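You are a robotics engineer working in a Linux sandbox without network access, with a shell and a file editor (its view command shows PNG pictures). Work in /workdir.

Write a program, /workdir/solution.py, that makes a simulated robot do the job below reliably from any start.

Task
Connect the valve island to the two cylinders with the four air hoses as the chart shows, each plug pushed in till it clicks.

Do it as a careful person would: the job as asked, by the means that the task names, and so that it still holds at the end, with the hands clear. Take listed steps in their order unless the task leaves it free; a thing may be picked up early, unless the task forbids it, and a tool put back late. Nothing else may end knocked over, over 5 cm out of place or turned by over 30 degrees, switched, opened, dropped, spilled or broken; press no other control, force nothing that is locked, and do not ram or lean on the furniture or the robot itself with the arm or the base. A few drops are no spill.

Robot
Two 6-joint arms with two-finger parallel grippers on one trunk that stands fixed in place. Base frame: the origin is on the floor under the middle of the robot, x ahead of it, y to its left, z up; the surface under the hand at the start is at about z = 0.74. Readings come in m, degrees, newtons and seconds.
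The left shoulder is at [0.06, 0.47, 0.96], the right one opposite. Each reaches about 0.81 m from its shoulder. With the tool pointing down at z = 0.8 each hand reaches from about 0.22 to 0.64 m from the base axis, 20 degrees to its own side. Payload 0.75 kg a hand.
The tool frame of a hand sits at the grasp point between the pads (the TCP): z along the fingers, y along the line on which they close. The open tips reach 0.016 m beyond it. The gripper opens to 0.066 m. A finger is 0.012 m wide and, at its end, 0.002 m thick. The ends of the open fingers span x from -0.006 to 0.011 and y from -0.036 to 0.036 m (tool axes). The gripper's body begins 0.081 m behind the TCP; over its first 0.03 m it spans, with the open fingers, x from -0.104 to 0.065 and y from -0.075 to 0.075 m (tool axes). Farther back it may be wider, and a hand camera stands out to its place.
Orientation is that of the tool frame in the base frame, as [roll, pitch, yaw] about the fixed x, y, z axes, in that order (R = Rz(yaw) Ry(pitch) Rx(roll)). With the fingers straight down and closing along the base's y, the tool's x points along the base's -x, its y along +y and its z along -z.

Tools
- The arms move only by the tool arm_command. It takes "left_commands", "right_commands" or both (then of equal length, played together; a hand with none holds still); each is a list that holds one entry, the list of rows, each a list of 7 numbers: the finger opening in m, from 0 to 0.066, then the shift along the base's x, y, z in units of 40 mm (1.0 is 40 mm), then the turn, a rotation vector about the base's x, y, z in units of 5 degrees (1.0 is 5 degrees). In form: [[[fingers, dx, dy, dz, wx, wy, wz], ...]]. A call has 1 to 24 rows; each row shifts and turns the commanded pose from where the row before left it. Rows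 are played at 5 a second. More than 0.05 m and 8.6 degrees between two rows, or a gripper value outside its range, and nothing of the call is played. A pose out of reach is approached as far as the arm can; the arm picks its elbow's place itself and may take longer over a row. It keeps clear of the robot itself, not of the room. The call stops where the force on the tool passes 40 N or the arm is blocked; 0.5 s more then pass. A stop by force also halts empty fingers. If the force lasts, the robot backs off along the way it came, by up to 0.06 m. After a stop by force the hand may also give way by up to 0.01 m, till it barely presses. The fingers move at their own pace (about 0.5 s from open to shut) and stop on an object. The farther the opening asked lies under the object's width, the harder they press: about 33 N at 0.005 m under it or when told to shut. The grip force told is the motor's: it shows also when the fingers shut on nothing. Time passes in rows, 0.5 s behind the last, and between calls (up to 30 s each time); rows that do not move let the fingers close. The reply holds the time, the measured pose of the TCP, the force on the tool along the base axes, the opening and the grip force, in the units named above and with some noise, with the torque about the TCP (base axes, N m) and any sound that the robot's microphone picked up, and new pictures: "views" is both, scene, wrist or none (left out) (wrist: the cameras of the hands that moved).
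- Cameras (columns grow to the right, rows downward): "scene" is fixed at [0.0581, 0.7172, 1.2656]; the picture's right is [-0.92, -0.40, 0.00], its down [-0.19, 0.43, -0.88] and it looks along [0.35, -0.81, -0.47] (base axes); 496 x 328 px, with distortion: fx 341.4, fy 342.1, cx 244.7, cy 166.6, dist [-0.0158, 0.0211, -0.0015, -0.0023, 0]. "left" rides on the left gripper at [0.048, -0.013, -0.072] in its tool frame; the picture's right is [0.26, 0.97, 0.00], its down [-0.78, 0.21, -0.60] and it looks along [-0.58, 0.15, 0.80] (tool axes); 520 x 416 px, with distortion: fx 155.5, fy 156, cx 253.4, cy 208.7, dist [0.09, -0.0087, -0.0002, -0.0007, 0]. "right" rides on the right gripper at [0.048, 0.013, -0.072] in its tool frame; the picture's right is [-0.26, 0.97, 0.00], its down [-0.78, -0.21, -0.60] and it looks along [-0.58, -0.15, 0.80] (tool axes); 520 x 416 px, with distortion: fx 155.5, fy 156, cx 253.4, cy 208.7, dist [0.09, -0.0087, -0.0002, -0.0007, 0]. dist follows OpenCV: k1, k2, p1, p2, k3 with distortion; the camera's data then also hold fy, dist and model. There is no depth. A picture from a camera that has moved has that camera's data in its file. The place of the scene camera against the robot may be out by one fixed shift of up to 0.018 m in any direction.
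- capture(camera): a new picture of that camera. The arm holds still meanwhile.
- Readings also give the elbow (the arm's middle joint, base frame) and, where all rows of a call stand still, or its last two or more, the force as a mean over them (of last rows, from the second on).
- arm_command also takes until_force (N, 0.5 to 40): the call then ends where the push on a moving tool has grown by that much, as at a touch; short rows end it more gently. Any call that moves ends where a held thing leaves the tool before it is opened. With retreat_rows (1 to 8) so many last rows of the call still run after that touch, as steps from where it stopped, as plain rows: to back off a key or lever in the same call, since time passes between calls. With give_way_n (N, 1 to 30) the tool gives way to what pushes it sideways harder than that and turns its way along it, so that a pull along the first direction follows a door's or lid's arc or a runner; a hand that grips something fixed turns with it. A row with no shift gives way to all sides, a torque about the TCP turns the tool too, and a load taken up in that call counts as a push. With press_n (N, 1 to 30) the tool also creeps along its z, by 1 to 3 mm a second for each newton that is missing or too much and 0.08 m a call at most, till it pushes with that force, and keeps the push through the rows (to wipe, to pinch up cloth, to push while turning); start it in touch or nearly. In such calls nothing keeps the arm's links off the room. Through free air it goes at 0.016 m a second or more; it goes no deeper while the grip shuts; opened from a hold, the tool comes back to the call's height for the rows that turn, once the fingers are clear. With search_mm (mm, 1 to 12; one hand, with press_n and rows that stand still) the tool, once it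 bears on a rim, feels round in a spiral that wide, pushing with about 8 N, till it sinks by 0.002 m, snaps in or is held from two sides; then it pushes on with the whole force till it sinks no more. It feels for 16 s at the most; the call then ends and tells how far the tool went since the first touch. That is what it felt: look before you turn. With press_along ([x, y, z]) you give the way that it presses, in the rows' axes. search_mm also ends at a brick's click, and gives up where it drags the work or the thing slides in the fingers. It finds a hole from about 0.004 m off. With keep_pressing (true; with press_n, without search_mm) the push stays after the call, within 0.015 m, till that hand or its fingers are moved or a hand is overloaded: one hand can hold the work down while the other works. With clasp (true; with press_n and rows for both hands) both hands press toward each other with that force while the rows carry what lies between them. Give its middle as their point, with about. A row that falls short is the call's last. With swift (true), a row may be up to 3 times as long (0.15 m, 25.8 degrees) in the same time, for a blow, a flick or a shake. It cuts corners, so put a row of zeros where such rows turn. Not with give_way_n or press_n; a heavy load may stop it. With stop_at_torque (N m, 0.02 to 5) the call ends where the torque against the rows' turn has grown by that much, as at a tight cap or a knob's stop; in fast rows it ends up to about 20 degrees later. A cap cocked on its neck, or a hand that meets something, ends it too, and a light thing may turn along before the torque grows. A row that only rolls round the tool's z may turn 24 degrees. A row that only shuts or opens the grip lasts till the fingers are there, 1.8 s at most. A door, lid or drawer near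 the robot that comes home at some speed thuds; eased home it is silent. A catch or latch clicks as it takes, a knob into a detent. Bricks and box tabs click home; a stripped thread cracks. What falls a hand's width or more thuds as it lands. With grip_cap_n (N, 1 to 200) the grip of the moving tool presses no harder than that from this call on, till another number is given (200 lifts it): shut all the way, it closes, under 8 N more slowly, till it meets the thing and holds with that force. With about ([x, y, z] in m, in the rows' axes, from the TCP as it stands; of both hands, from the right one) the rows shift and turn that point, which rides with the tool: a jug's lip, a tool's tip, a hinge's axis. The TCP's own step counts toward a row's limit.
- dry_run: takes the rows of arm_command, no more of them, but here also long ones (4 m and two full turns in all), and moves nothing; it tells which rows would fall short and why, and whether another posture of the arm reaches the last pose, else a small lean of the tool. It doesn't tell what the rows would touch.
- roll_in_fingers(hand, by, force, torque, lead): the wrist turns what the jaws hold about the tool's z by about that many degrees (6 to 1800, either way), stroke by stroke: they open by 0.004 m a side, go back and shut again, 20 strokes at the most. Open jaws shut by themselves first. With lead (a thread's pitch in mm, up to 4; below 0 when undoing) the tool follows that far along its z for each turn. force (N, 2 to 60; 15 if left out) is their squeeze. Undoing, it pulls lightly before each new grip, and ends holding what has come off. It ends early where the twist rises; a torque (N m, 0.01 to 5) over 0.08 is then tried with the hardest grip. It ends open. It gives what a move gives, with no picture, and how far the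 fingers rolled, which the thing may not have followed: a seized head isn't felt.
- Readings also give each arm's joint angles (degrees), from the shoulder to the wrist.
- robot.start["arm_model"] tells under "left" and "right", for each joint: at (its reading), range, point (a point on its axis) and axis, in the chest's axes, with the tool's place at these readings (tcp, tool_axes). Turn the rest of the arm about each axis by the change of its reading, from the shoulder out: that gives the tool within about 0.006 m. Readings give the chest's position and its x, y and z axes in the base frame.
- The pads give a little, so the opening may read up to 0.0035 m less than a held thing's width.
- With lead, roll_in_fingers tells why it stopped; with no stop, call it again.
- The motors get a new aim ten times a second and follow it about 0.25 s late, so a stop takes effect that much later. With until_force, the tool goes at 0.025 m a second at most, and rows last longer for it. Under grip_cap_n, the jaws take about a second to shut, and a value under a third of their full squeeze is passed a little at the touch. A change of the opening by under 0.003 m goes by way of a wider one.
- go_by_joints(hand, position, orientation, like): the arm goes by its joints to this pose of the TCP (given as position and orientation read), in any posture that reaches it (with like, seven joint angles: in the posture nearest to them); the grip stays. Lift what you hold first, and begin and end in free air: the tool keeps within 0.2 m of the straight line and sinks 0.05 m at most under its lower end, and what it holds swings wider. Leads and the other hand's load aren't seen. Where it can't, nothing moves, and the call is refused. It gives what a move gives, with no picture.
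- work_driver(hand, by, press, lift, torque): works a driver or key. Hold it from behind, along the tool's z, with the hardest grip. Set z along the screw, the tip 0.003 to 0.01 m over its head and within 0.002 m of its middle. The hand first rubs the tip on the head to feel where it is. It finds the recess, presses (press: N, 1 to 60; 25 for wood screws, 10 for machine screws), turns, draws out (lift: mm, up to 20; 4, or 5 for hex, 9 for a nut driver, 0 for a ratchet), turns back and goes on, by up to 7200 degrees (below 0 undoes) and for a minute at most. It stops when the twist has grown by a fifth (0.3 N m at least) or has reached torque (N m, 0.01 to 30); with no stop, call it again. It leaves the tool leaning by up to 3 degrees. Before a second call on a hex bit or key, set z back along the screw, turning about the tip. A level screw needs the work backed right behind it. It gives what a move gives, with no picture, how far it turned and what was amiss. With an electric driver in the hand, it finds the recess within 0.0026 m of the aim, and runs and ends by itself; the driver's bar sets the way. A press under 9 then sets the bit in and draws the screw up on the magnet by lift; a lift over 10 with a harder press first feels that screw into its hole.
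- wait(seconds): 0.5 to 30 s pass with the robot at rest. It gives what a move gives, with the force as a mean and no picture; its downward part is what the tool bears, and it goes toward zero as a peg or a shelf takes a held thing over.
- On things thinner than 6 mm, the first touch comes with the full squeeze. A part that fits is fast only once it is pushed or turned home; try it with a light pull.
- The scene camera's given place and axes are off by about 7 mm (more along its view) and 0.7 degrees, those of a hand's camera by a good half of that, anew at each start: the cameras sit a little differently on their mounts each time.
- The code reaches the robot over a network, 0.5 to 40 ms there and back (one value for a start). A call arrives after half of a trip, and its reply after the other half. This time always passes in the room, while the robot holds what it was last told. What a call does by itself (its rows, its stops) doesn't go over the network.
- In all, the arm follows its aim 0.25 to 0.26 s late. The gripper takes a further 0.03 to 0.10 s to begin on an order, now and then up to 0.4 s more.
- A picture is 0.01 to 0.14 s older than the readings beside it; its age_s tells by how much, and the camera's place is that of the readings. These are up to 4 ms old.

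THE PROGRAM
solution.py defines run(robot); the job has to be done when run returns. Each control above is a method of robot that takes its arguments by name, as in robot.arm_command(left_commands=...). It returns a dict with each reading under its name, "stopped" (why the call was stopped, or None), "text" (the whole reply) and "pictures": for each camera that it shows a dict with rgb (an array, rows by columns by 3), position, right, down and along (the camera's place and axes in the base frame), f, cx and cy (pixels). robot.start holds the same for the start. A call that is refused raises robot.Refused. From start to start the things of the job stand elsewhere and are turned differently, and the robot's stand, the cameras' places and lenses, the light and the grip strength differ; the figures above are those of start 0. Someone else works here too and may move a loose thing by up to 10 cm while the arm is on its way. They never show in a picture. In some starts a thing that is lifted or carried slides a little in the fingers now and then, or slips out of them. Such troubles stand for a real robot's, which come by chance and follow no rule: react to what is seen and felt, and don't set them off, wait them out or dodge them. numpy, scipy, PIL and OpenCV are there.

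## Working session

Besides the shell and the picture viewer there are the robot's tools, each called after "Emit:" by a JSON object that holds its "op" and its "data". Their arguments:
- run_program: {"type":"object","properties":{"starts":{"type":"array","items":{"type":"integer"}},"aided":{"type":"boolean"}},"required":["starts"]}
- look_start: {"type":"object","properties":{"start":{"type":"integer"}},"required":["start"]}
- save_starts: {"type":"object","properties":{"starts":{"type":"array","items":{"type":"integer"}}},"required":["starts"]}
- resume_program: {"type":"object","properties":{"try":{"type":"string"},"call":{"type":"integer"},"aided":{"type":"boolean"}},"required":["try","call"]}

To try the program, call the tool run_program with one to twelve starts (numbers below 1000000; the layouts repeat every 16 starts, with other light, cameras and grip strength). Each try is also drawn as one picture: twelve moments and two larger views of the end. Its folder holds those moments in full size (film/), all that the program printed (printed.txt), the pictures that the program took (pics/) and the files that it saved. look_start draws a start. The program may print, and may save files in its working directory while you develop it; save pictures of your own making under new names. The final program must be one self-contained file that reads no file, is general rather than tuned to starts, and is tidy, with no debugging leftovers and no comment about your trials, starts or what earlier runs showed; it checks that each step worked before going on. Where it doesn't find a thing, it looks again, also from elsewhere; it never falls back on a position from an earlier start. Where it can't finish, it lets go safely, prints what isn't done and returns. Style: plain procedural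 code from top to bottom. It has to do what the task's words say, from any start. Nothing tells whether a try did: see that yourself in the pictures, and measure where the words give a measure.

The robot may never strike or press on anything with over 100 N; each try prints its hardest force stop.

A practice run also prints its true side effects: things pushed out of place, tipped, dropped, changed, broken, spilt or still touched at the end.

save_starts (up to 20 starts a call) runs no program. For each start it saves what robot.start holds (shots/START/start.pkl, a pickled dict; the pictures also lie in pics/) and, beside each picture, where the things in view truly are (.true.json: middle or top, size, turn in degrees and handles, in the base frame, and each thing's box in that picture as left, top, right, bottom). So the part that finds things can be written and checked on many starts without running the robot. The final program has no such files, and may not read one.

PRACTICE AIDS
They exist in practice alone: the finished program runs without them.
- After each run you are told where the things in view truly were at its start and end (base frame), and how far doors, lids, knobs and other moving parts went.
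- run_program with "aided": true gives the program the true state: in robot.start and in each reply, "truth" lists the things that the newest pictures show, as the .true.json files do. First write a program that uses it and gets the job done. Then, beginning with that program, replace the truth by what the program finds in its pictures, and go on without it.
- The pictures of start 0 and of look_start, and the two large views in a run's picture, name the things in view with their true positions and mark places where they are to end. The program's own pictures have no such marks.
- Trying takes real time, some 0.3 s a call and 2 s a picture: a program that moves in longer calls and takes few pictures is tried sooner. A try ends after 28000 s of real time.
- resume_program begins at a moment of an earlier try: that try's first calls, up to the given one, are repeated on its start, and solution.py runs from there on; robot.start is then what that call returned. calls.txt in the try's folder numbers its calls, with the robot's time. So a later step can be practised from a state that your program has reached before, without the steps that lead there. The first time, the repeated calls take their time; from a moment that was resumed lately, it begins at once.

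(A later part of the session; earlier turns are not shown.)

View /workdir/v/a.png

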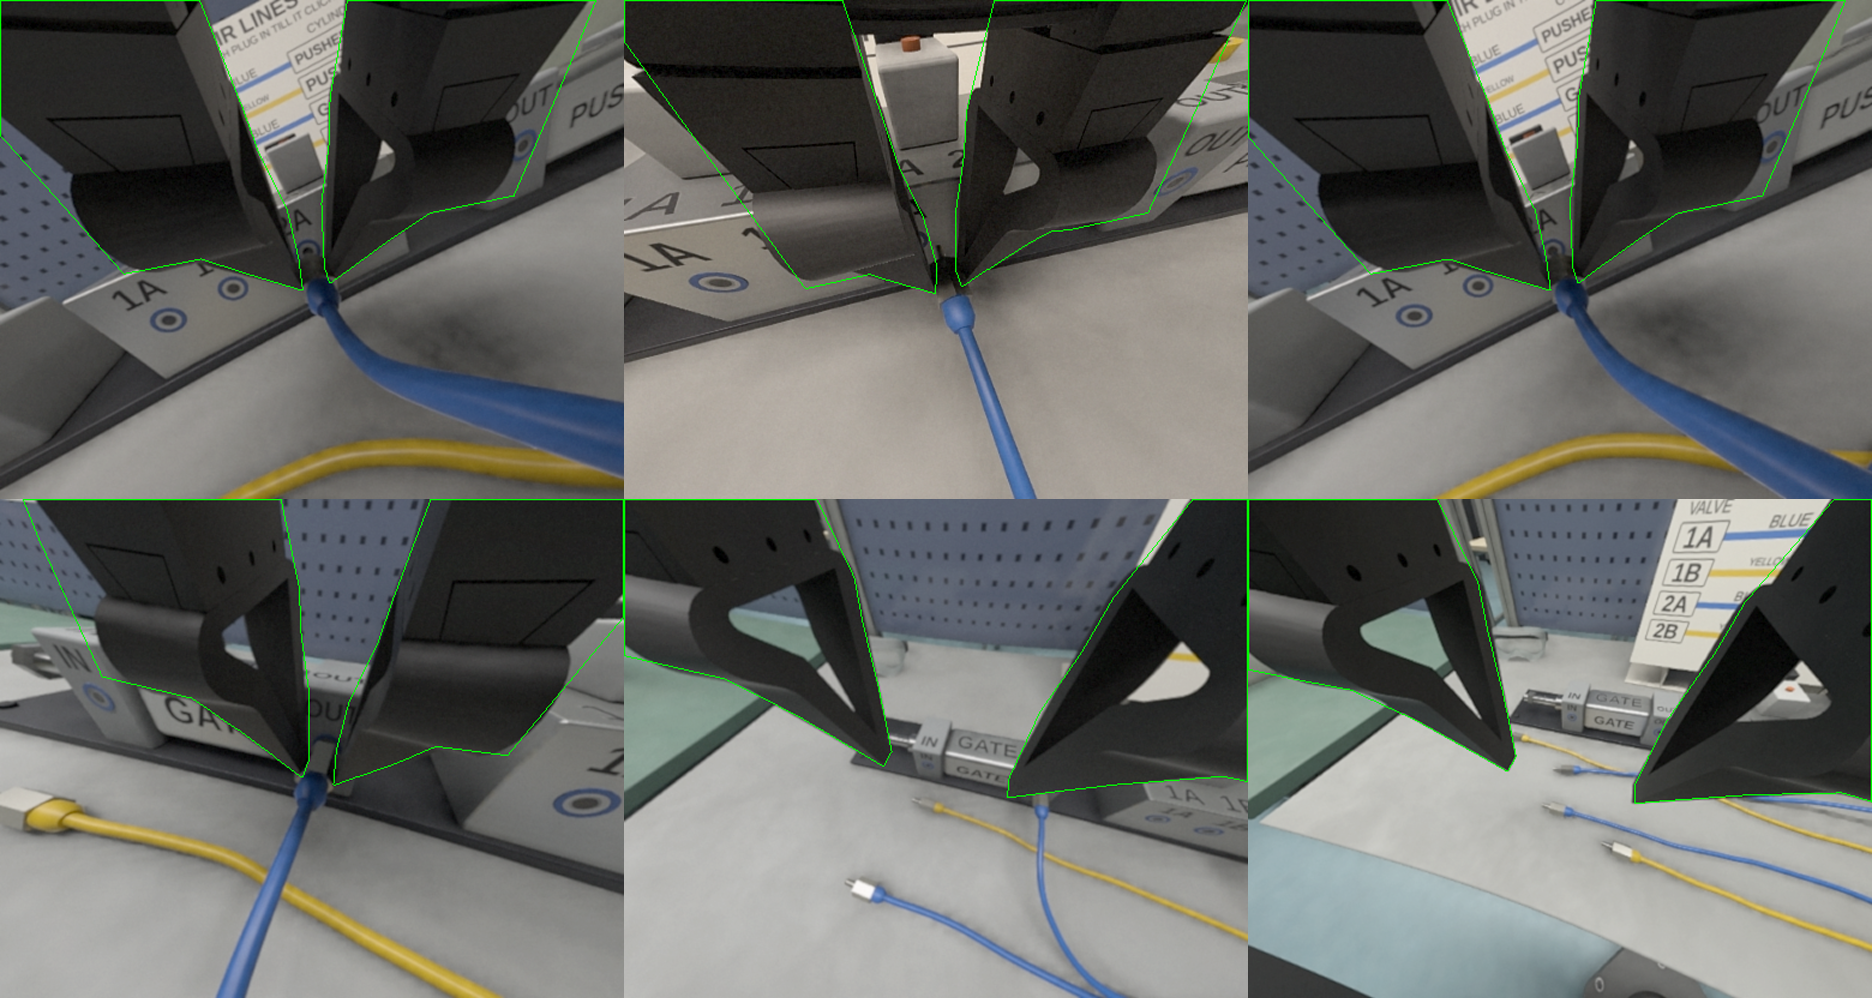

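```bash
cd /workdir; ls; ls dev src runs | head -120; wc -l src/*; cat dev/build.sh; cat dev/dbg.py
```

```text
__pycache__
dev
pics
runs
shots
solution.py
src
start0
v
dev:
T.py
ba0.pkl
ba0.py
ba1.py
build.sh
carve.py
carve2.py
dbg.py
e1.py
e2.py
e3.py
e4.py
e5.py
e6.py
e7.py
e8.py
e9.py
fine.py
fing.py
geo.py
grid.py
hyst.py
hyst2.py
hyst3.py
k1.py
kin.py
lib0.py
model0.py
sm.py
stiff.py
stiff2.py
stiff3.py
t1.py
t10.py
t2.py
t3.py
t4.py
t5.py
t6.py
t7.py
t8.py
t9.py
vw.py

runs:
002_start9
003_start0
004_start0
005_start0
006_start0
007_start0
007_start5
008_start0
009_start0
010_start0
011_start0
012_start0
013_start0
014_start0
014_start1
014_start2
014_start3
014_start4
014_start5
014_start6
014_start7
015_start10
015_start11
015_start12
015_start13
015_start14
015_start15
015_start8
015_start9
016_start0
017_start0
017_start2
017_start8

src:
a_base.py
b_pic.py
c_see.py
d_plug.py
e_arm.py
f_job.py
   51 src/a_base.py
  152 src/b_pic.py
  146 src/c_see.py
  126 src/d_plug.py
  145 src/e_arm.py
  334 src/f_job.py
  954 total
#!/bin/bash
# build.sh [final]
cd /workdir
if [ "$1" = final ]; then cat src/[a-z]_*.py | grep -v '#DBG$' > solution.py; else cat src/[a-z]_*.py dev/dbg.py > solution.py; fi
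python -m py_compile solution.py && wc -l solution.py


# ---- development only
import pickle, time, traceback
np.set_printoptions(precision=1, suppress=True, linewidth=220)
LOG, LINES = [], []
def record(cell, shot=False):
    r = cell["reply"]
    LOG.append(dict(r, shot=shot, tag="", aims={h: cell[h]["aim"] for h in HANDS}, sag={h: cell[h]["sag"].copy() for h in HANDS}, marks=[]))
def say(*a):
    LINES.append("[%d] " % len(LOG) + " ".join("%.3g" % x if isinstance(x, float) else str(x) for x in a))
def mark(arm, tag, view, what):
    LOG[-1]["marks"].append(dict(what, tag=tag, hand=arm["hand"], eye=view["eye"], now=pose_now(arm), plug=arm["plug"]))
def true_tip(arm, port):
    r = arm["cell"]["reply"]
    if arm["hand"] not in (r.get("pictures") or {}) or "truth" not in r: return ""
    p = read_pose(r, arm["hand"])[0]
    ps = [t for t in r["truth"] if t["name"] == "hose plug"]
    if not ps: return ""
    t = min(ps, key=lambda t: np.linalg.norm(t["centre"] - p))
    y, e = np.radians(t["yaw"]), np.radians(t["tilt"] - 90)
    tip = np.array(t["centre"]) + 0.024 * np.array([-np.sin(y) * np.cos(e), np.cos(y) * np.cos(e), np.sin(e)])
    return "TRUE %s yaw %d pitch %d" % ((tip - [0, PORT_Y[port], 0.788]) / MM, t["yaw"] + 90, t["tilt"] - 90)
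def held_text(arm):
    p = arm["plug"]; m, f = p["pose"]
    return "%s tilt %.1f yaw %.1f roll %.0f boot %.2f metal %.2f tip %.2f w %.1f" % (m / MM, np.degrees(np.arcsin(f[2, 0])), np.degrees(np.arcsin(f[1, 0])), np.degrees(np.arctan2(-f[1, 2], f[1, 1])), p["boot"], p["metal"], p["tip"], grip_width(arm) / MM)
_run = run
def run(robot):
    t = time.time()
    try:
        _run(robot)
    except Exception:
        LINES.append(traceback.format_exc()); print(LINES[-1][-600:])
    finally:
        open("trace.txt", "w").write("\n".join(LINES) + "\n")
        pickle.dump([dict(robot.start, tag="start", marks=[])] + LOG, open("log.pkl", "wb"))
        print(" ".join(l.split("] ", 1)[1].replace("RESULT ", "") for l in LINES if "RESULT" in l or "FAILED" in l), "real %d s" % (time.time() - t))
```

```bash
cd /workdir; cat src/a_base.py src/b_pic.py src/c_see.py
```

```text
"""Connects a valve island to two cylinders with four push-in air hoses.

Each hand works from its own camera: it finds the rig and the plugs, picks a plug off
the table, measures how the plug sits in the fingers, lines it up with its port and
pushes it in till it snaps.  Lengths are in metres, angles in radians unless named.
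"""
import cv2
import numpy as np
from scipy.ndimage import map_coordinates
from scipy.spatial.transform import Rotation

MM = 0.001
DEG = np.pi / 180
X, Y, Z = np.eye(3)
HANDS = ("left", "right")
SIDE = {"left": 1, "right": -1}
TABLE = 0.74

# The rig's own frame: x into the port faces, y to the left, z up from the table.
PORT_Y = {"GATE IN": 0.330, "GATE OUT": 0.180, "1A": 0.066, "1B": 0.026,
          "2A": -0.026, "2B": -0.066, "PUSHER OUT": -0.180, "PUSHER IN": -0.330}
PORT_Z = 0.048


# ---------------------------------------------------------------- geometry

def turn(vector):
    return Rotation.from_rotvec(vector).as_matrix()


def turn_between(start, end):
    return Rotation.from_matrix(end @ start.T).as_rotvec()


def unit(v):
    return v / np.maximum(np.linalg.norm(v, axis=-1, keepdims=True), 1e-12)


def wrap(angle):
    return (angle + np.pi) % (2 * np.pi) - np.pi


def attitude(yaw=0.0, tilt=0.0, roll=0.0):
    """Tool axes: fingers down, tipped forward by tilt, rolled about the forward line."""
    return turn(yaw * Z) @ turn(roll * X) @ turn(-tilt * Y) @ np.diag([-1.0, 1.0, -1.0])


def read_pose(reply, hand):
    axes = Rotation.from_euler("xyz", reply[hand + "_orientation"], degrees=True)
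    return np.array(reply[hand + "_position"], float), axes.as_matrix()


# ---------------------------------------------------------------- pictures

def make_view(reply, hand):
    """A hand's picture with its grey and colour maps and the poses that belong to it."""
    picture = reply["pictures"][hand]
    tcp, tool = read_pose(reply, hand)
    u, _, vt = np.linalg.svd(np.array([picture[k] for k in ("right", "down", "along")]).T)
    rgb = np.asarray(picture["rgb"], np.float32)
    mat = rgb[:150].reshape(-1, 3)
    mat = mat[(mat.min(1) > 0.7 * mat.max(1)) & (mat.min(1) > 40) & (mat.max(1) < 250)]
    if len(mat) > 500:
        cast = np.median(mat / mat.mean(1, keepdims=True), axis=0)
        rgb = rgb / cast.astype(np.float32)
    red, green, blue = cv2.split(rgb)
    total = cv2.GaussianBlur(red + green + blue, (0, 0), 1.0) + 30
    return {"hand": hand, "lens": picture, "tcp": tcp, "tool": tool,
            "opening": reply[hand + "_grip_width"],
            "eye": tool.T @ (np.array(picture["position"]) - tcp), "axes": tool.T @ u @ vt,
            "grey": (red + green + blue) / 3,
            "blue": (blue - red) / total, "yellow": (0.5 * (red + green) - blue) / total}


def project(view, points):
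    """Pixels of points given in the tool's frame."""
    lens = view["lens"]
    local = (points - view["eye"]) @ view["axes"]
    depth = np.maximum(local[..., 2], 1e-3)
    x, y = np.clip(local[..., 0] / depth, -2, 2), np.clip(local[..., 1] / depth, -2, 2)
    k1, k2, p1, p2, k3 = lens["dist"]
    r2 = x * x + y * y
    gain = 1 + r2 * (k1 + r2 * (k2 + r2 * k3))
    u = x * gain + 2 * p1 * x * y + p2 * (r2 + 2 * x * x)
    v = y * gain + p1 * (r2 + 2 * y * y) + 2 * p2 * x * y
    return np.stack([lens["f"] * u + lens["cx"], lens["fy"] * v + lens["cy"]], -1)


def sight_lines(view, pixels):
    """Directions of pixels in the tool's frame."""
    lens = view["lens"]
    matrix = np.array([[lens["f"], 0, lens["cx"]], [0, lens["fy"], lens["cy"]], [0, 0, 1.0]])
    flat = cv2.undistortPointsIter(np.asarray(pixels, float).reshape(-1, 1, 2), matrix,
                                   np.array(lens["dist"], float), None, None, (3, 40, 1e-8))
    flat = flat.reshape(-1, 2)
    return unit(np.c_[flat, np.ones(len(flat))]) @ view["axes"].T


def sample(image, pixels):
    return map_coordinates(image, [pixels[..., 1], pixels[..., 0]], order=1, mode="nearest")


def in_frame(view, pixels, margin=4):
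    rows, columns = view["grey"].shape
    return ((pixels > margin) & (pixels < [columns - 1 - margin, rows - 1 - margin])).all(-1)


# ---------------------------------------------------------------- fitting outlines

def segment(start, end, count, outward, kind):
    """Marks along an edge, as rows of point, tangent, outward direction and kind."""
    start, end = np.array(start, float), np.array(end, float)
    points = start + (np.arange(count)[:, None] + 0.5) / count * (end - start)
    return np.c_[points, np.tile(np.r_[unit(end - start), outward, kind], (count, 1))]


# Kinds of mark: darker inside, any step in grey, the end of a colour, a blue line.
DARK, STEP, BLUE, YELLOW, RING = range(5)


def responses(view, marks, reach):
    """How well the picture shows each mark at half-pixel offsets along its normal."""
    points, kinds = marks[:, :3], marks[:, 9]
    pixels = project(view, points)
    tangent = unit(project(view, points + 1e-4 * marks[:, 3:6]) - pixels)
    normal = tangent[:, ::-1] * [1, -1]
    outward = project(view, points + 1e-4 * marks[:, 6:9]) - pixels
    normal *= np.where((normal * outward).sum(1) < 0, -1, 1)[:, None]
    offsets = np.arange(-reach - 2, reach + 2.01, 0.5)
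    grid = (pixels[:, None, None] + offsets[:, None, None] * normal[:, None, None]
            + np.array([-1.0, 0, 1])[:, None] * tangent[:, None, None])
    score = np.zeros((len(marks), len(offsets) - 8))
    for kind in np.unique(kinds):
        mine = kinds == kind
        name = "grey" if kind in (DARK, STEP) else "yellow" if kind == YELLOW else "blue"
        line = sample(view[name], grid[mine]).mean(2)
        before, middle, after = line[:, 2:-6], line[:, 4:-4], line[:, 6:-2]
        if kind == RING:
            score[mine] = (middle - 0.5 * (line[:, :-8] + line[:, 8:])) / 0.04
        elif kind in (BLUE, YELLOW):
            score[mine] = (before - after) / 0.10
        else:
            step = (after - before) / (0.15 * line.mean(1, keepdims=True) + 6)
            score[mine] = step if kind == DARK else np.abs(step)
    return pixels, normal, offsets[4:-4], score


def match(view, marks, reach):
    """The nearest clear edge of each mark: its pixel, its normal and how far to trust it."""
    pixels, normal, offsets, score = responses(view, marks, reach)
    inner = score[:, 1:-1]
    peaks = np.where((inner >= score[:, :-2]) & (inner >= score[:, 2:]), inner, 0)
    best = np.argmax(np.sqrt(np.maximum(peaks, 0)) / (1 + (offsets[1:-1] / reach) ** 2), axis=1)
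    rows = np.arange(len(marks))
    low, top, high = (score[rows, best + k] for k in range(3))
    shift = offsets[best + 1] + 0.25 * np.clip((high - low) / np.maximum(2 * top - low - high, 1e-6), -1, 1)
    trust = np.clip((peaks[rows, best] - 0.25) / 0.75, 0, 1) * in_frame(view, pixels)
    return pixels + shift[:, None] * normal, normal, trust


def fit_outline(view, outline, values, prior, spread, reaches, visible=None):
    """Moves the values till outline(values), marks in the tool's frame, lies on the picture.

    Returns the values and, for each mark, how well the picture bears it out (0 to 1,
    or nan where it cannot be seen).
    """
    values = np.array(values, float)
    for reach in reaches:
        marks = outline(values)
        found, normal, trust = match(view, marks, reach)
        seen = in_frame(view, project(view, marks[:, :3]))
        if visible:
            seen &= visible(marks)
        trust *= seen

        def misses(trial):
            return ((project(view, outline(trial)[:, :3]) - found) * normal).sum(1)

        miss = misses(values)
        slopes = np.array([(misses(values + 1e-3 * d) - miss) / 1e-3 for d in np.diag(spread)]).T
        step = np.zeros(len(values))
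        for scale in (0.5 * reach, 0.3 * reach, 0.2 * reach + 0.2, 0.2 * reach + 0.2):
            weight = trust / (1 + ((miss + slopes @ step) / scale) ** 2) ** 2 / (2 * scale ** 2)
            step = -np.linalg.solve(slopes.T @ (weight[:, None] * slopes) + np.eye(len(values)),
                                    slopes.T @ (weight * miss) + (values - prior) / spread)
        values += step * spread
    support = trust * np.exp(-0.5 * (misses(values) / 0.8) ** 2)
    return values, np.where(seen, support, np.nan)


def contrast(view, marks, moved, gap):
    """Mean contrast across the marks for each set of their moved points."""
    _, normal, _, _ = responses(view, marks, 1)
    pixels = project(view, moved)
    inside = sample(view["grey"], pixels - gap * normal)
    outside = sample(view["grey"], pixels + gap * normal)
    return (np.clip((outside - inside) / (outside + inside + 10), -0.3, 0.3)
            * in_frame(view, pixels)).mean(-1)


def lattice(*axes):
    return np.stack(np.meshgrid(*axes, indexing="ij"), -1).reshape(-1, len(axes))


# ---------------------------------------------------------------- the fingers

FINGER_X = 0.0025       # middle of a finger along the tool's x
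FINGER_END = 0.016      # its end along the tool's z


def finger_marks(opening):
    marks, run = [], 0.028
    for side in (1, -1):
        front = np.array([FINGER_X - 0.005, side * opening / 2, FINGER_END])
        rear = front + 0.010 * X
        outer = rear + side * 0.0008 * Y
        marks += [segment(front, rear, 8, Z, DARK)[1:-1],
                  segment(front, front + run * np.array([-0.204, 0, -1]), 16, -X, DARK)[1:],
                  segment(outer, outer + run * np.array([0.204, side * 0.424, -1]), 16,
                          X + 0.3 * side * Y, DARK)[1:]]
    return np.vstack(marks)


def shifted(marks, shift):
    return np.c_[marks[:, :3] + shift, marks[:, 3:]]


def locate_camera(views):
    """Where the camera truly sits on its hand, from the open fingers in several pictures."""
    view = dict(views[0], grey=np.mean([v["grey"] for v in views], axis=0))
    marks = finger_marks(view["opening"])
    shifts = lattice(*[np.arange(-20, 21, 2) * MM] * 3)
    shift = shifts[contrast(view, marks, marks[:, :3] - shifts[:, None], 2).argmax()]
    shift, support = fit_outline(view, lambda s: shifted(marks, -s), shift, np.zeros(3),
                                 np.full(3, 6 * MM), (4, 2, 1.5))
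    return view["eye"] + shift, np.nanmean(support)


def clear_of_fingers(view, points):
    """Whether the camera sees these points (tool frame) past the fingers."""
    lines = unit(points - view["eye"])
    clear = np.ones(lines.shape[:-1], bool)
    for way in np.arange(0.030, 0.125, 0.003):
        x, y, z = np.moveaxis(view["eye"] + way * lines, -1, 0)
        up = FINGER_END + 0.002 - z
        out = np.abs(y) - view["opening"] / 2
        clear &= ~((up > 0) & (np.abs(x - FINGER_X) < 0.006 + 0.204 * up)
                   & (out > -0.001) & (out < 0.002 + 0.43 * up + 2.5 * np.maximum(up - 0.040, 0)))
    return clear


# ---------------------------------------------------------------- the rig

PLATE_FRONT, PLATE_BACK, PLATE_END, PLATE_TOP = -0.004, 0.108, 0.469, 0.010
BLOCK_TOP = 0.080
RING_X, RING_RADIUS = -0.0015, 0.00725


def port_centre(name):
    return np.array([RING_X, PORT_Y[name], PORT_Z])


def ring_marks(name, count):
    angle = np.arange(count) * 2 * np.pi / count
    outward = np.c_[np.zeros(count), np.cos(angle), np.sin(angle)]
    return np.c_[port_centre(name) + RING_RADIUS * outward, np.cross(X, outward), outward,
                 np.full(count, RING)]


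def block_marks():
    marks = []
    blocks = [(0.0, 0.095)] + [(y, 0.0198) for y in PORT_Y.values() if abs(y) > 0.1]
    for y, half in blocks:
        count = int(half / 0.005)
        marks += [segment((0, y - half, PLATE_TOP), (0, y + half, PLATE_TOP), count, Z, DARK),
                  segment((0, y - half, BLOCK_TOP), (0, y + half, BLOCK_TOP), count, Z, STEP)]
        marks += [segment((0, y + k * half, PLATE_TOP), (0, y + k * half, BLOCK_TOP), 6, k * Y, STEP)
                  for k in (1, -1)]
    for k in (1, -1):
        corner = (PLATE_BACK, k * PLATE_END, PLATE_TOP)
        marks += [segment((PLATE_FRONT, k * PLATE_END, PLATE_TOP), corner, 8, k * Y, DARK),
                  segment((PLATE_BACK, k * 0.41, PLATE_TOP), corner, 4, X + Z, DARK)]
    return np.vstack(marks)


EDGE_MARKS = segment((PLATE_FRONT, -PLATE_END, 0), (PLATE_FRONT, PLATE_END, 0), 120, -X - Z, DARK)
RIG_MARKS = np.vstack([EDGE_MARKS] + [ring_marks(name, 16) for name in PORT_Y] + [block_marks()])


def seen_from(marks, place, axes):
    """Marks of the rig's frame in the frame of a tool that stands at place with these axes."""
    return np.c_[(marks[:, :3] - place) @ axes, marks[:, 3:6] @ axes, marks[:, 6:9] @ axes, marks[:, 9]]


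def refine_in_rig(view, start, prior, spread, reaches, marks=None):
    """The tool's place and axes in the rig's frame, and the support of each mark."""
    marks = RIG_MARKS if marks is None else marks
    values = np.r_[start[0], turn_between(prior[1], start[1])]
    values, support = fit_outline(
        view, lambda v: seen_from(marks, v[:3], turn(v[3:]) @ prior[1]), values,
        np.r_[prior[0], 0, 0, 0], np.array(spread), reaches,
        lambda m: clear_of_fingers(view, m[:, :3]))
    return (values[:3], turn(values[3:]) @ prior[1]), support


def search_rig(view, prior, slack):
    """Finds the plate's front edge, then the rings above it; slack is how far off the prior may be."""
    place, axes = prior
    marks = seen_from(EDGE_MARKS, place, axes)
    trials = lattice(np.arange(-1, 1.001, 0.02) * (0.7 * slack + 0.15 * np.hypot(place[0], place[2])),
                     np.arange(-15, 15.1, 1.0) * DEG)
    turns = Rotation.from_rotvec(trials[:, 1:] * Z).as_matrix() @ axes
    moved = (EDGE_MARKS[::2, :3] - place - trials[:, :1, None] * X) @ turns
    _, normal, _, _ = responses(view, marks[::2], 1)
    pixels = project(view, moved)
    inside, outside = (sample(view["grey"], pixels + k * normal) for k in (-2, 2))
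    far = np.minimum(outside, sample(view["grey"], pixels + 7 * normal))
    seen = in_frame(view, pixels) & clear_of_fingers(view, moved)
    best = (np.clip((far - inside) / (far + inside + 10), -0.1, 0.45) * seen).sum(1).argmax()
    start = (place + trials[best, 0] * X, turns[best])
    start, _ = refine_in_rig(view, start, start, [0.01, 1e-4, 1e-4, 1e-3, 1e-3, 0.05], (4, 2), EDGE_MARKS)

    # Each lean of the hand puts that edge elsewhere on the table; the rings tell which is right.
    eye = view["eye"]
    ends = unit(seen_from(segment((PLATE_FRONT, start[0][1] - 0.1, 0), (PLATE_FRONT, start[0][1] + 0.1, 0), 2, Z, DARK), *start)[:, :3] - eye)
    blue = cv2.GaussianBlur(view["blue"], (0, 0), 1.5)
    rings = np.array([ring_marks(name, 6)[:, :3] for name in PORT_Y])
    centres = rings.mean(1, keepdims=True)
    spots = np.concatenate([rings, centres + 2.2 * (rings - centres)], axis=1)
    slides = np.arange(-slack, slack, 0.002)
    found = []
    for lean in lattice(np.arange(-9, 9.1, 1.5) * DEG, np.arange(-9, 9.1, 1.5) * DEG, [0]):
        tool = turn(lean) @ start[1]
        lines, origin = ends @ tool.T, tool @ eye + place[2] * Z
        near, far = origin - lines * (origin[2] / lines[:, 2:])
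        square = turn(np.arctan2(far[0] - near[0], far[1] - near[1]) * Z)
        at = np.array([PLATE_FRONT - (square @ near)[0], place[1], place[2]])
        moved = (spots - at - slides[:, None, None, None] * Y) @ (square @ tool)
        pixels = project(view, moved)
        colour = sample(blue, pixels)
        score = np.clip(np.minimum(colour[..., :6].mean(-1), 2 * colour[..., :6].min(-1) - colour[..., 6:].min(-1))
                        - colour[..., 6:].mean(-1), 0, 0.05)
        score = (np.sqrt(score) * in_frame(view, pixels[..., 0, :])).sum(1)
        found.append((score.max(), at + slides[score.argmax()] * Y, square @ tool))
    found.sort(key=lambda f: -f[0])
    spread = [slack / 2 + 0.002] * 2 + [0.003] + [0.07] * 3
    fits = [refine_in_rig(view, f[1:], prior, spread, (5, 3, 2, 1.5)) for f in found[:4]]
    return max(fits, key=lambda f: np.nansum(f[1]))
```

```bash
cd /workdir; cat src/d_plug.py src/e_arm.py
```

```text
# ---------------------------------------------------------------- plugs
# A plug's own frame: the origin in its middle, x toward the nipple, a flat of the hexagon up.

TIP, HEX_FRONT, HEX_REAR, HEX_CORNER, HEX_FLAT = 0.024, 0.010, -0.012, 0.009, 0.0078
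BOOT = [(-0.024, 0), (-0.024, 0.0045), (-0.020, 0.0066), (HEX_REAR, 0.0066), (HEX_REAR, 0)]
NIPPLE = [(HEX_FRONT, 0), (HEX_FRONT, 0.003), (0.0225, 0.003), (TIP, 0.002), (TIP, 0)]
COLOUR_KIND = {"blue": BLUE, "yellow": YELLOW}


def turned_outline(profile, eye, kind):
    """Silhouette marks of a convex turned shape; the profile lists (x, radius) back to front."""
    profile = np.array(profile)
    runs = np.diff(profile, axis=0)
    slopes = np.arctan2(-runs[:, 1], runs[:, 0])
    across = np.hypot(eye[1], eye[2])
    spots = []
    for corner, run, slope in zip(profile, runs, slopes):
        count = int(run[0] / 0.002)
        for x, radius in corner + (np.arange(count)[:, None] + 0.5) / max(count, 1) * run:
            height = (radius - np.tan(slope) * (eye[0] - x)) / across
            if abs(height) < 1:
                spots += [(x, radius, slope, k * np.arccos(height)) for k in (1, -1)]
    for (x, radius), low, high in zip(profile[1:-1], slopes[:-1], slopes[1:]):
        for angle in (np.arange(24) + 0.5) * np.pi / 12:
            slope = np.arctan((radius - across * np.cos(angle)) / (eye[0] - x))
            if low <= slope <= high:
                spots.append((x, radius, slope, angle))
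    x, radius, slope, angle = np.array(spots).T[:, :, None]
    up = unit(eye * [0, 1, 1])
    radial = np.cos(angle) * up + np.sin(angle) * np.cross(X, up)
    points, outward = x * X + radius * radial, np.sin(slope) * X + np.cos(slope) * radial
    return np.c_[points, unit(np.cross(outward, eye - points)), outward, np.full(len(points), kind)]


def off_axis(marks, eye, x):
    """How far from the plug's axis the sight line to each mark passes the plane at x."""
    share = (x - marks[:, :1]) / (eye[0] - marks[:, :1])
    crossing = marks[:, :3] + share * (eye - marks[:, :3])
    return np.where(share[:, 0] >= 0, np.hypot(crossing[:, 1], crossing[:, 2]), np.inf)


def plug_marks(colour, eye):
    """The edges of a plug that show from the eye, both in the plug's frame."""
    boot, nipple = turned_outline(BOOT, eye, COLOUR_KIND[colour]), turned_outline(NIPPLE, eye, STEP)
    beside_hose = np.abs(boot[:, :3] @ unit(np.cross(X, eye))) > 0.004
    before_hexagon = (eye[0] < HEX_REAR) | (off_axis(boot, eye, HEX_REAR) > HEX_CORNER)
    marks = [boot[(beside_hose | (boot[:, 0] == HEX_REAR)) & before_hexagon],
             nipple[off_axis(nipple, eye, HEX_FRONT) > HEX_CORNER]]
    angles = np.arange(7) * np.pi / 3
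    corners = HEX_CORNER * np.c_[np.zeros(7), np.cos(angles), np.sin(angles)]
    normals = unit(corners[:-1] + corners[1:])
    facing = normals @ eye > HEX_FLAT + 0.12 * np.linalg.norm(eye)
    for i in range(6):
        if facing[i] or facing[i - 1]:
            marks.append(segment(corners[i] + HEX_REAR * X, corners[i] + HEX_FRONT * X, 8,
                                 unit(corners[i]), STEP))
        if facing[i]:
            marks.append(segment(corners[i] + HEX_FRONT * X, corners[i + 1] + HEX_FRONT * X, 5,
                                 X + normals[i], STEP))
    return np.vstack(marks)


def placed(marks, place, axes):
    return np.c_[marks[:, :3] @ axes.T + place, marks[:, 3:6] @ axes.T, marks[:, 6:9] @ axes.T, marks[:, 9]]


def fit_plug(view, colour, start, prior, spread, reaches):
    """Fits a plug in the tool's frame; spread is along and about the prior's axes."""
    def pose(v):
        return prior[0] + prior[1] @ v[:3], prior[1] @ turn(v[3:])

    values = np.r_[(start[0] - prior[0]) @ prior[1], turn_between(np.eye(3), prior[1].T @ start[1])]
    for part in (reaches[:-2], reaches[-2:]):
        place, axes = pose(values)
        marks = plug_marks(colour, (view["eye"] - place) @ axes)
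        values, support = fit_outline(view, lambda v: placed(marks, *pose(v)), values, np.zeros(6),
                                      np.array(spread), part)
    metal = marks[:, 9] == STEP
    support = np.nan_to_num(support)
    return {"colour": colour, "pose": pose(values), "boot": support[~metal].mean(), "metal": support[metal].mean(),
            "tip": support[marks[:, 0] > 0.02].mean(), "marks": placed(marks, *pose(values)), "support": support}


# Spots around the middle of a boot, in mm along and across: boot, hose, hexagon, bare mat.
END_SPOTS = np.array([(2, 0), (1, 4.5), (1, -4.5), (-2, 4.5), (-2, -4.5), (-4, 0), (-12, 0), (-20, 0),
                      (8, 0), (12, 0), (16, 0), (22, 0), (9, 5), (9, -5),
                      (0, 12), (0, -12), (-14, 8), (-14, -8)]) * MM


def find_ends(view, place, axes, colour, span):
    """Loose plugs in a picture taken with the tool at this place and these axes in the rig's frame."""
    cell = 1.5 * MM
    steps = np.arange(-span, span, cell)
    ground = (lattice(steps, steps, [HEX_FLAT]) + place * [1, 1, 0]).reshape(len(steps), -1, 3)
    local = (ground - place) @ axes
    pixels = project(view, local)
    coarse = local[::3, ::3]
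    seen = in_frame(view, pixels[::3, ::3]) & clear_of_fingers(view, coarse)
    seen &= unit(coarse - view["eye"]) @ axes[2] < -0.45
    seen = seen.repeat(3, 0).repeat(3, 1)[:len(steps), :len(steps)].astype(np.float32)
    paint = np.clip((sample(view[colour], pixels) - 0.05) / 0.17, 0, 1) * seen
    spots = np.argwhere(cv2.blur(paint, (5, 5)) > 0.55)
    if not len(spots):
        return []
    yaws = np.arange(36) * 10 * DEG
    cos, sin = np.cos(yaws)[:, None], np.sin(yaws)[:, None]
    along, across = END_SPOTS.T / cell
    where = spots[:, None, None, ::-1] + np.stack([sin * along + cos * across, cos * along - sin * across], -1)
    tint = sample(paint, where)
    score = (0.25 * (tint[..., :6].mean(-1) + tint[..., :6].min(-1))
             + 0.25 * (tint[..., 6:8].mean(-1) + tint[..., 6:8].max(-1))
             - tint[..., 8:14].mean(-1) - 0.5 * tint[..., 14:].mean(-1) - 3 * (1 - sample(seen, where).mean(-1)))
    ends = []
    while score.max() > 0.6:
        i, k = np.unravel_index(score.argmax(), score.shape)
        shape = score[i, k]
        score[np.linalg.norm(spots - spots[i], axis=1) * cell < 0.012] = 0
        lying = turn(yaws[k] * Z)
        guess = ((ground[tuple(spots[i])] + 0.016 * lying[:, 0] - place) @ axes, axes.T @ lying)
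        end = fit_plug(view, colour, guess, guess, [0.005, 0.005, 0.001, 0.02, 0.02, 0.2], (3, 2, 2, 1.5))
        heading = axes @ end["pose"][1][:, 0]
        end.update(at=place + axes @ end["pose"][0], yaw=np.arctan2(heading[1], heading[0]), shape=shape)
        ends.append(end)
    return ends


# ---------------------------------------------------------------- moving the arms
# Goals are true poses of the tool in the rig's frame.  Each arm keeps what its camera last
# told about the error of its readings: a shift of the place and a lean of the axes.

JOINTS = [0, 1, 3, 4, 5, 6]
DEAD_BAND = np.array([0.08, 0.84, 0.33, 0.15, 0.12, 0.05]) * DEG    # friction, to either side
STIFFNESS = np.array([64, 156, 315, 37, 100, 8.0])                  # N m per radian
WIDE = 0.066


def new_cell(robot):
    cell = {"robot": robot, "reply": robot.start, "heading": np.eye(3), "filled": []}
    for hand in HANDS:
        cell[hand] = {"cell": cell, "hand": hand, "side": SIDE[hand], "model": robot.start["arm_model"][hand],
                      "aim": read_pose(robot.start, hand), "grip": WIDE, "sag": np.zeros(6),
                      "shift": -np.array([0.5, 0, TABLE]), "lean": np.eye(3), "eye": None, "plug": None}
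    return cell


def forward(arm, joints):
    """The tool's pose in the base frame and its Jacobian."""
    model, reply = arm["model"], arm["cell"]["reply"]
    axes, place = np.array(reply["chest axes"]).T, np.array(reply["chest position"])
    lines = []
    for angle, k in zip(joints, JOINTS):
        axis, point = unit(np.array(model["axis"][k])), np.array(model["point"][k])
        lines.append((axes @ axis, axes @ point + place))
        step = turn(axis * (angle - model["at"][k] * DEG))
        place, axes = place + axes @ (point - step @ point), axes @ step
    place = place + axes @ model["tcp"]
    axes = Rotation.from_matrix(axes @ np.array(model["tool_axes"]).T).as_matrix()
    directions, points = np.array(lines).transpose(1, 0, 2)
    return (place, axes), np.c_[np.cross(directions, place - points), directions].T


def inverse(arm, pose, joints):
    """Joint angles for a pose in the base frame, reached from the given ones."""
    for _ in range(40):
        (place, axes), jacobian = forward(arm, joints)
        error = np.r_[pose[0] - place, turn_between(axes, pose[1])]
        if np.abs(error).max() < 1e-6:
            break
        step = np.linalg.solve(jacobian.T @ jacobian + 1e-5 * np.eye(6), jacobian.T @ error)
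        joints = joints + step * min(1, 0.25 / np.abs(step).max())
        joints[2] = max(joints[2], 5 * DEG)
    return joints


def joints_now(arm):
    reply = arm["cell"]["reply"]
    return inverse(arm, read_pose(reply, arm["hand"]), np.array(reply[arm["hand"] + "_joint angles"])[JOINTS] * DEG)


def joints_for(arm, pose):
    reading = arm["cell"]["heading"].T @ (pose[0] - arm["shift"]), arm["lean"].T @ pose[1]
    return inverse(arm, reading, joints_now(arm))


def pose_now(arm):
    place, axes = read_pose(arm["cell"]["reply"], arm["hand"])
    return arm["cell"]["heading"] @ place + arm["shift"], arm["lean"] @ axes


def set_pose_now(arm, pose):
    place, axes = read_pose(arm["cell"]["reply"], arm["hand"])
    arm["shift"], arm["lean"] = pose[0] - arm["cell"]["heading"] @ place, pose[1] @ axes.T


def grip_width(arm):
    return arm["cell"]["reply"][arm["hand"] + "_grip_width"]


def play(legs, step=0.03, still=1, look=False):
    """Takes each arm's aim in a straight line to a new one, with the fingers at arm["grip"]."""
    cell = legs[0][0]["cell"]
    ways = [np.r_[aim[0] - arm["aim"][0], turn_between(arm["aim"][1], aim[1])] for arm, aim in legs]
    count = max(int(max(np.linalg.norm(w[:3]) / step, np.linalg.norm(w[3:]) / (7 * DEG))) + 1 for w in ways)
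    rows = {}
    for (arm, aim), way in zip(legs, ways):
        row = (way / count / np.repeat([0.04, 5 * DEG], 3)).tolist()
        rows[arm["hand"] + "_commands"] = [[arm["grip"]] + row] * count + [[arm["grip"]] + [0.0] * 6] * still
        arm["aim"] = aim
    for first in range(0, count + still, 24):
        pictures = {"views": "wrist"} if look and first + 24 >= count + still else {}
        cell["reply"] = cell["robot"].arm_command(
            **{name: [part[first:first + 24]] for name, part in rows.items()}, **pictures)
        record(cell)  #DBG
        if cell["reply"]["stopped"]:
            say("stopped:", cell["reply"]["stopped"])  #DBG
            for arm, _ in legs:
                arm["aim"] = forward(arm, joints_now(arm) + arm["sag"])[0]
            return False
    return True


def move(legs, step=0.03, look=False, push=None):
    """Moves arms to poses, allowing for sag and friction; push is a force along the rig's x.

    Without a push the way is taken to be free, and the move teaches how the joints sag.
    """
    plans = []
    for arm, pose in legs:
        now, goal = joints_now(arm), joints_for(arm, pose)
        aim = np.where(np.abs(goal - now) > 0.04 * DEG, goal + arm["sag"] + np.sign(goal - now) * DEAD_BAND,
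                       inverse(arm, arm["aim"], now))
        if push:
            aim += push * arm["cell"]["heading"][0] @ forward(arm, goal)[1][:3] / STIFFNESS
        plans.append((arm, now, aim))
    done = play([(arm, forward(arm, aim)[0]) for arm, _, aim in plans], step, look=look)
    for arm, before, aim in plans:
        if done and push is None:
            now = joints_now(arm)
            went, lag = now - before, aim - now
            rate = np.interp(np.abs(went), [0.11 * DEG, 0.12 * DEG, 1.5 * DEG], [0, 0.5, 1])
            arm["sag"] += rate * (lag - np.sign(went) * DEAD_BAND - arm["sag"])
            arm["sag"] = np.clip(np.clip(arm["sag"], lag - 1.2 * DEAD_BAND, lag + 1.2 * DEAD_BAND), -3 * DEG, 3 * DEG)
    return done


def settle(arm, pose, tolerance, step=0.02, tries=5):
    """Moves again and again till the readings are within the tolerance along each axis."""
    for _ in range(tries):
        move([(arm, pose)], step)
        if (np.abs(pose_now(arm)[0] - pose[0]) < tolerance).all():
            return True
    return False


def set_grip(arm, opening):
    arm["grip"] = opening
    return play([(arm, arm["aim"])], still=4)


def look(arm):
    """The arm's picture: the one that came with the last move, else a new one."""
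    cell, hand = arm["cell"], arm["hand"]
    if hand not in (cell["reply"].get("pictures") or {}):
        cell["reply"] = dict(cell["reply"], pictures=cell["robot"].capture(camera=hand)["pictures"])
        record(cell, True)  #DBG
    view = make_view(cell["reply"], hand)
    if arm["eye"] is not None:
        view["eye"] = arm["eye"]
    return view
```

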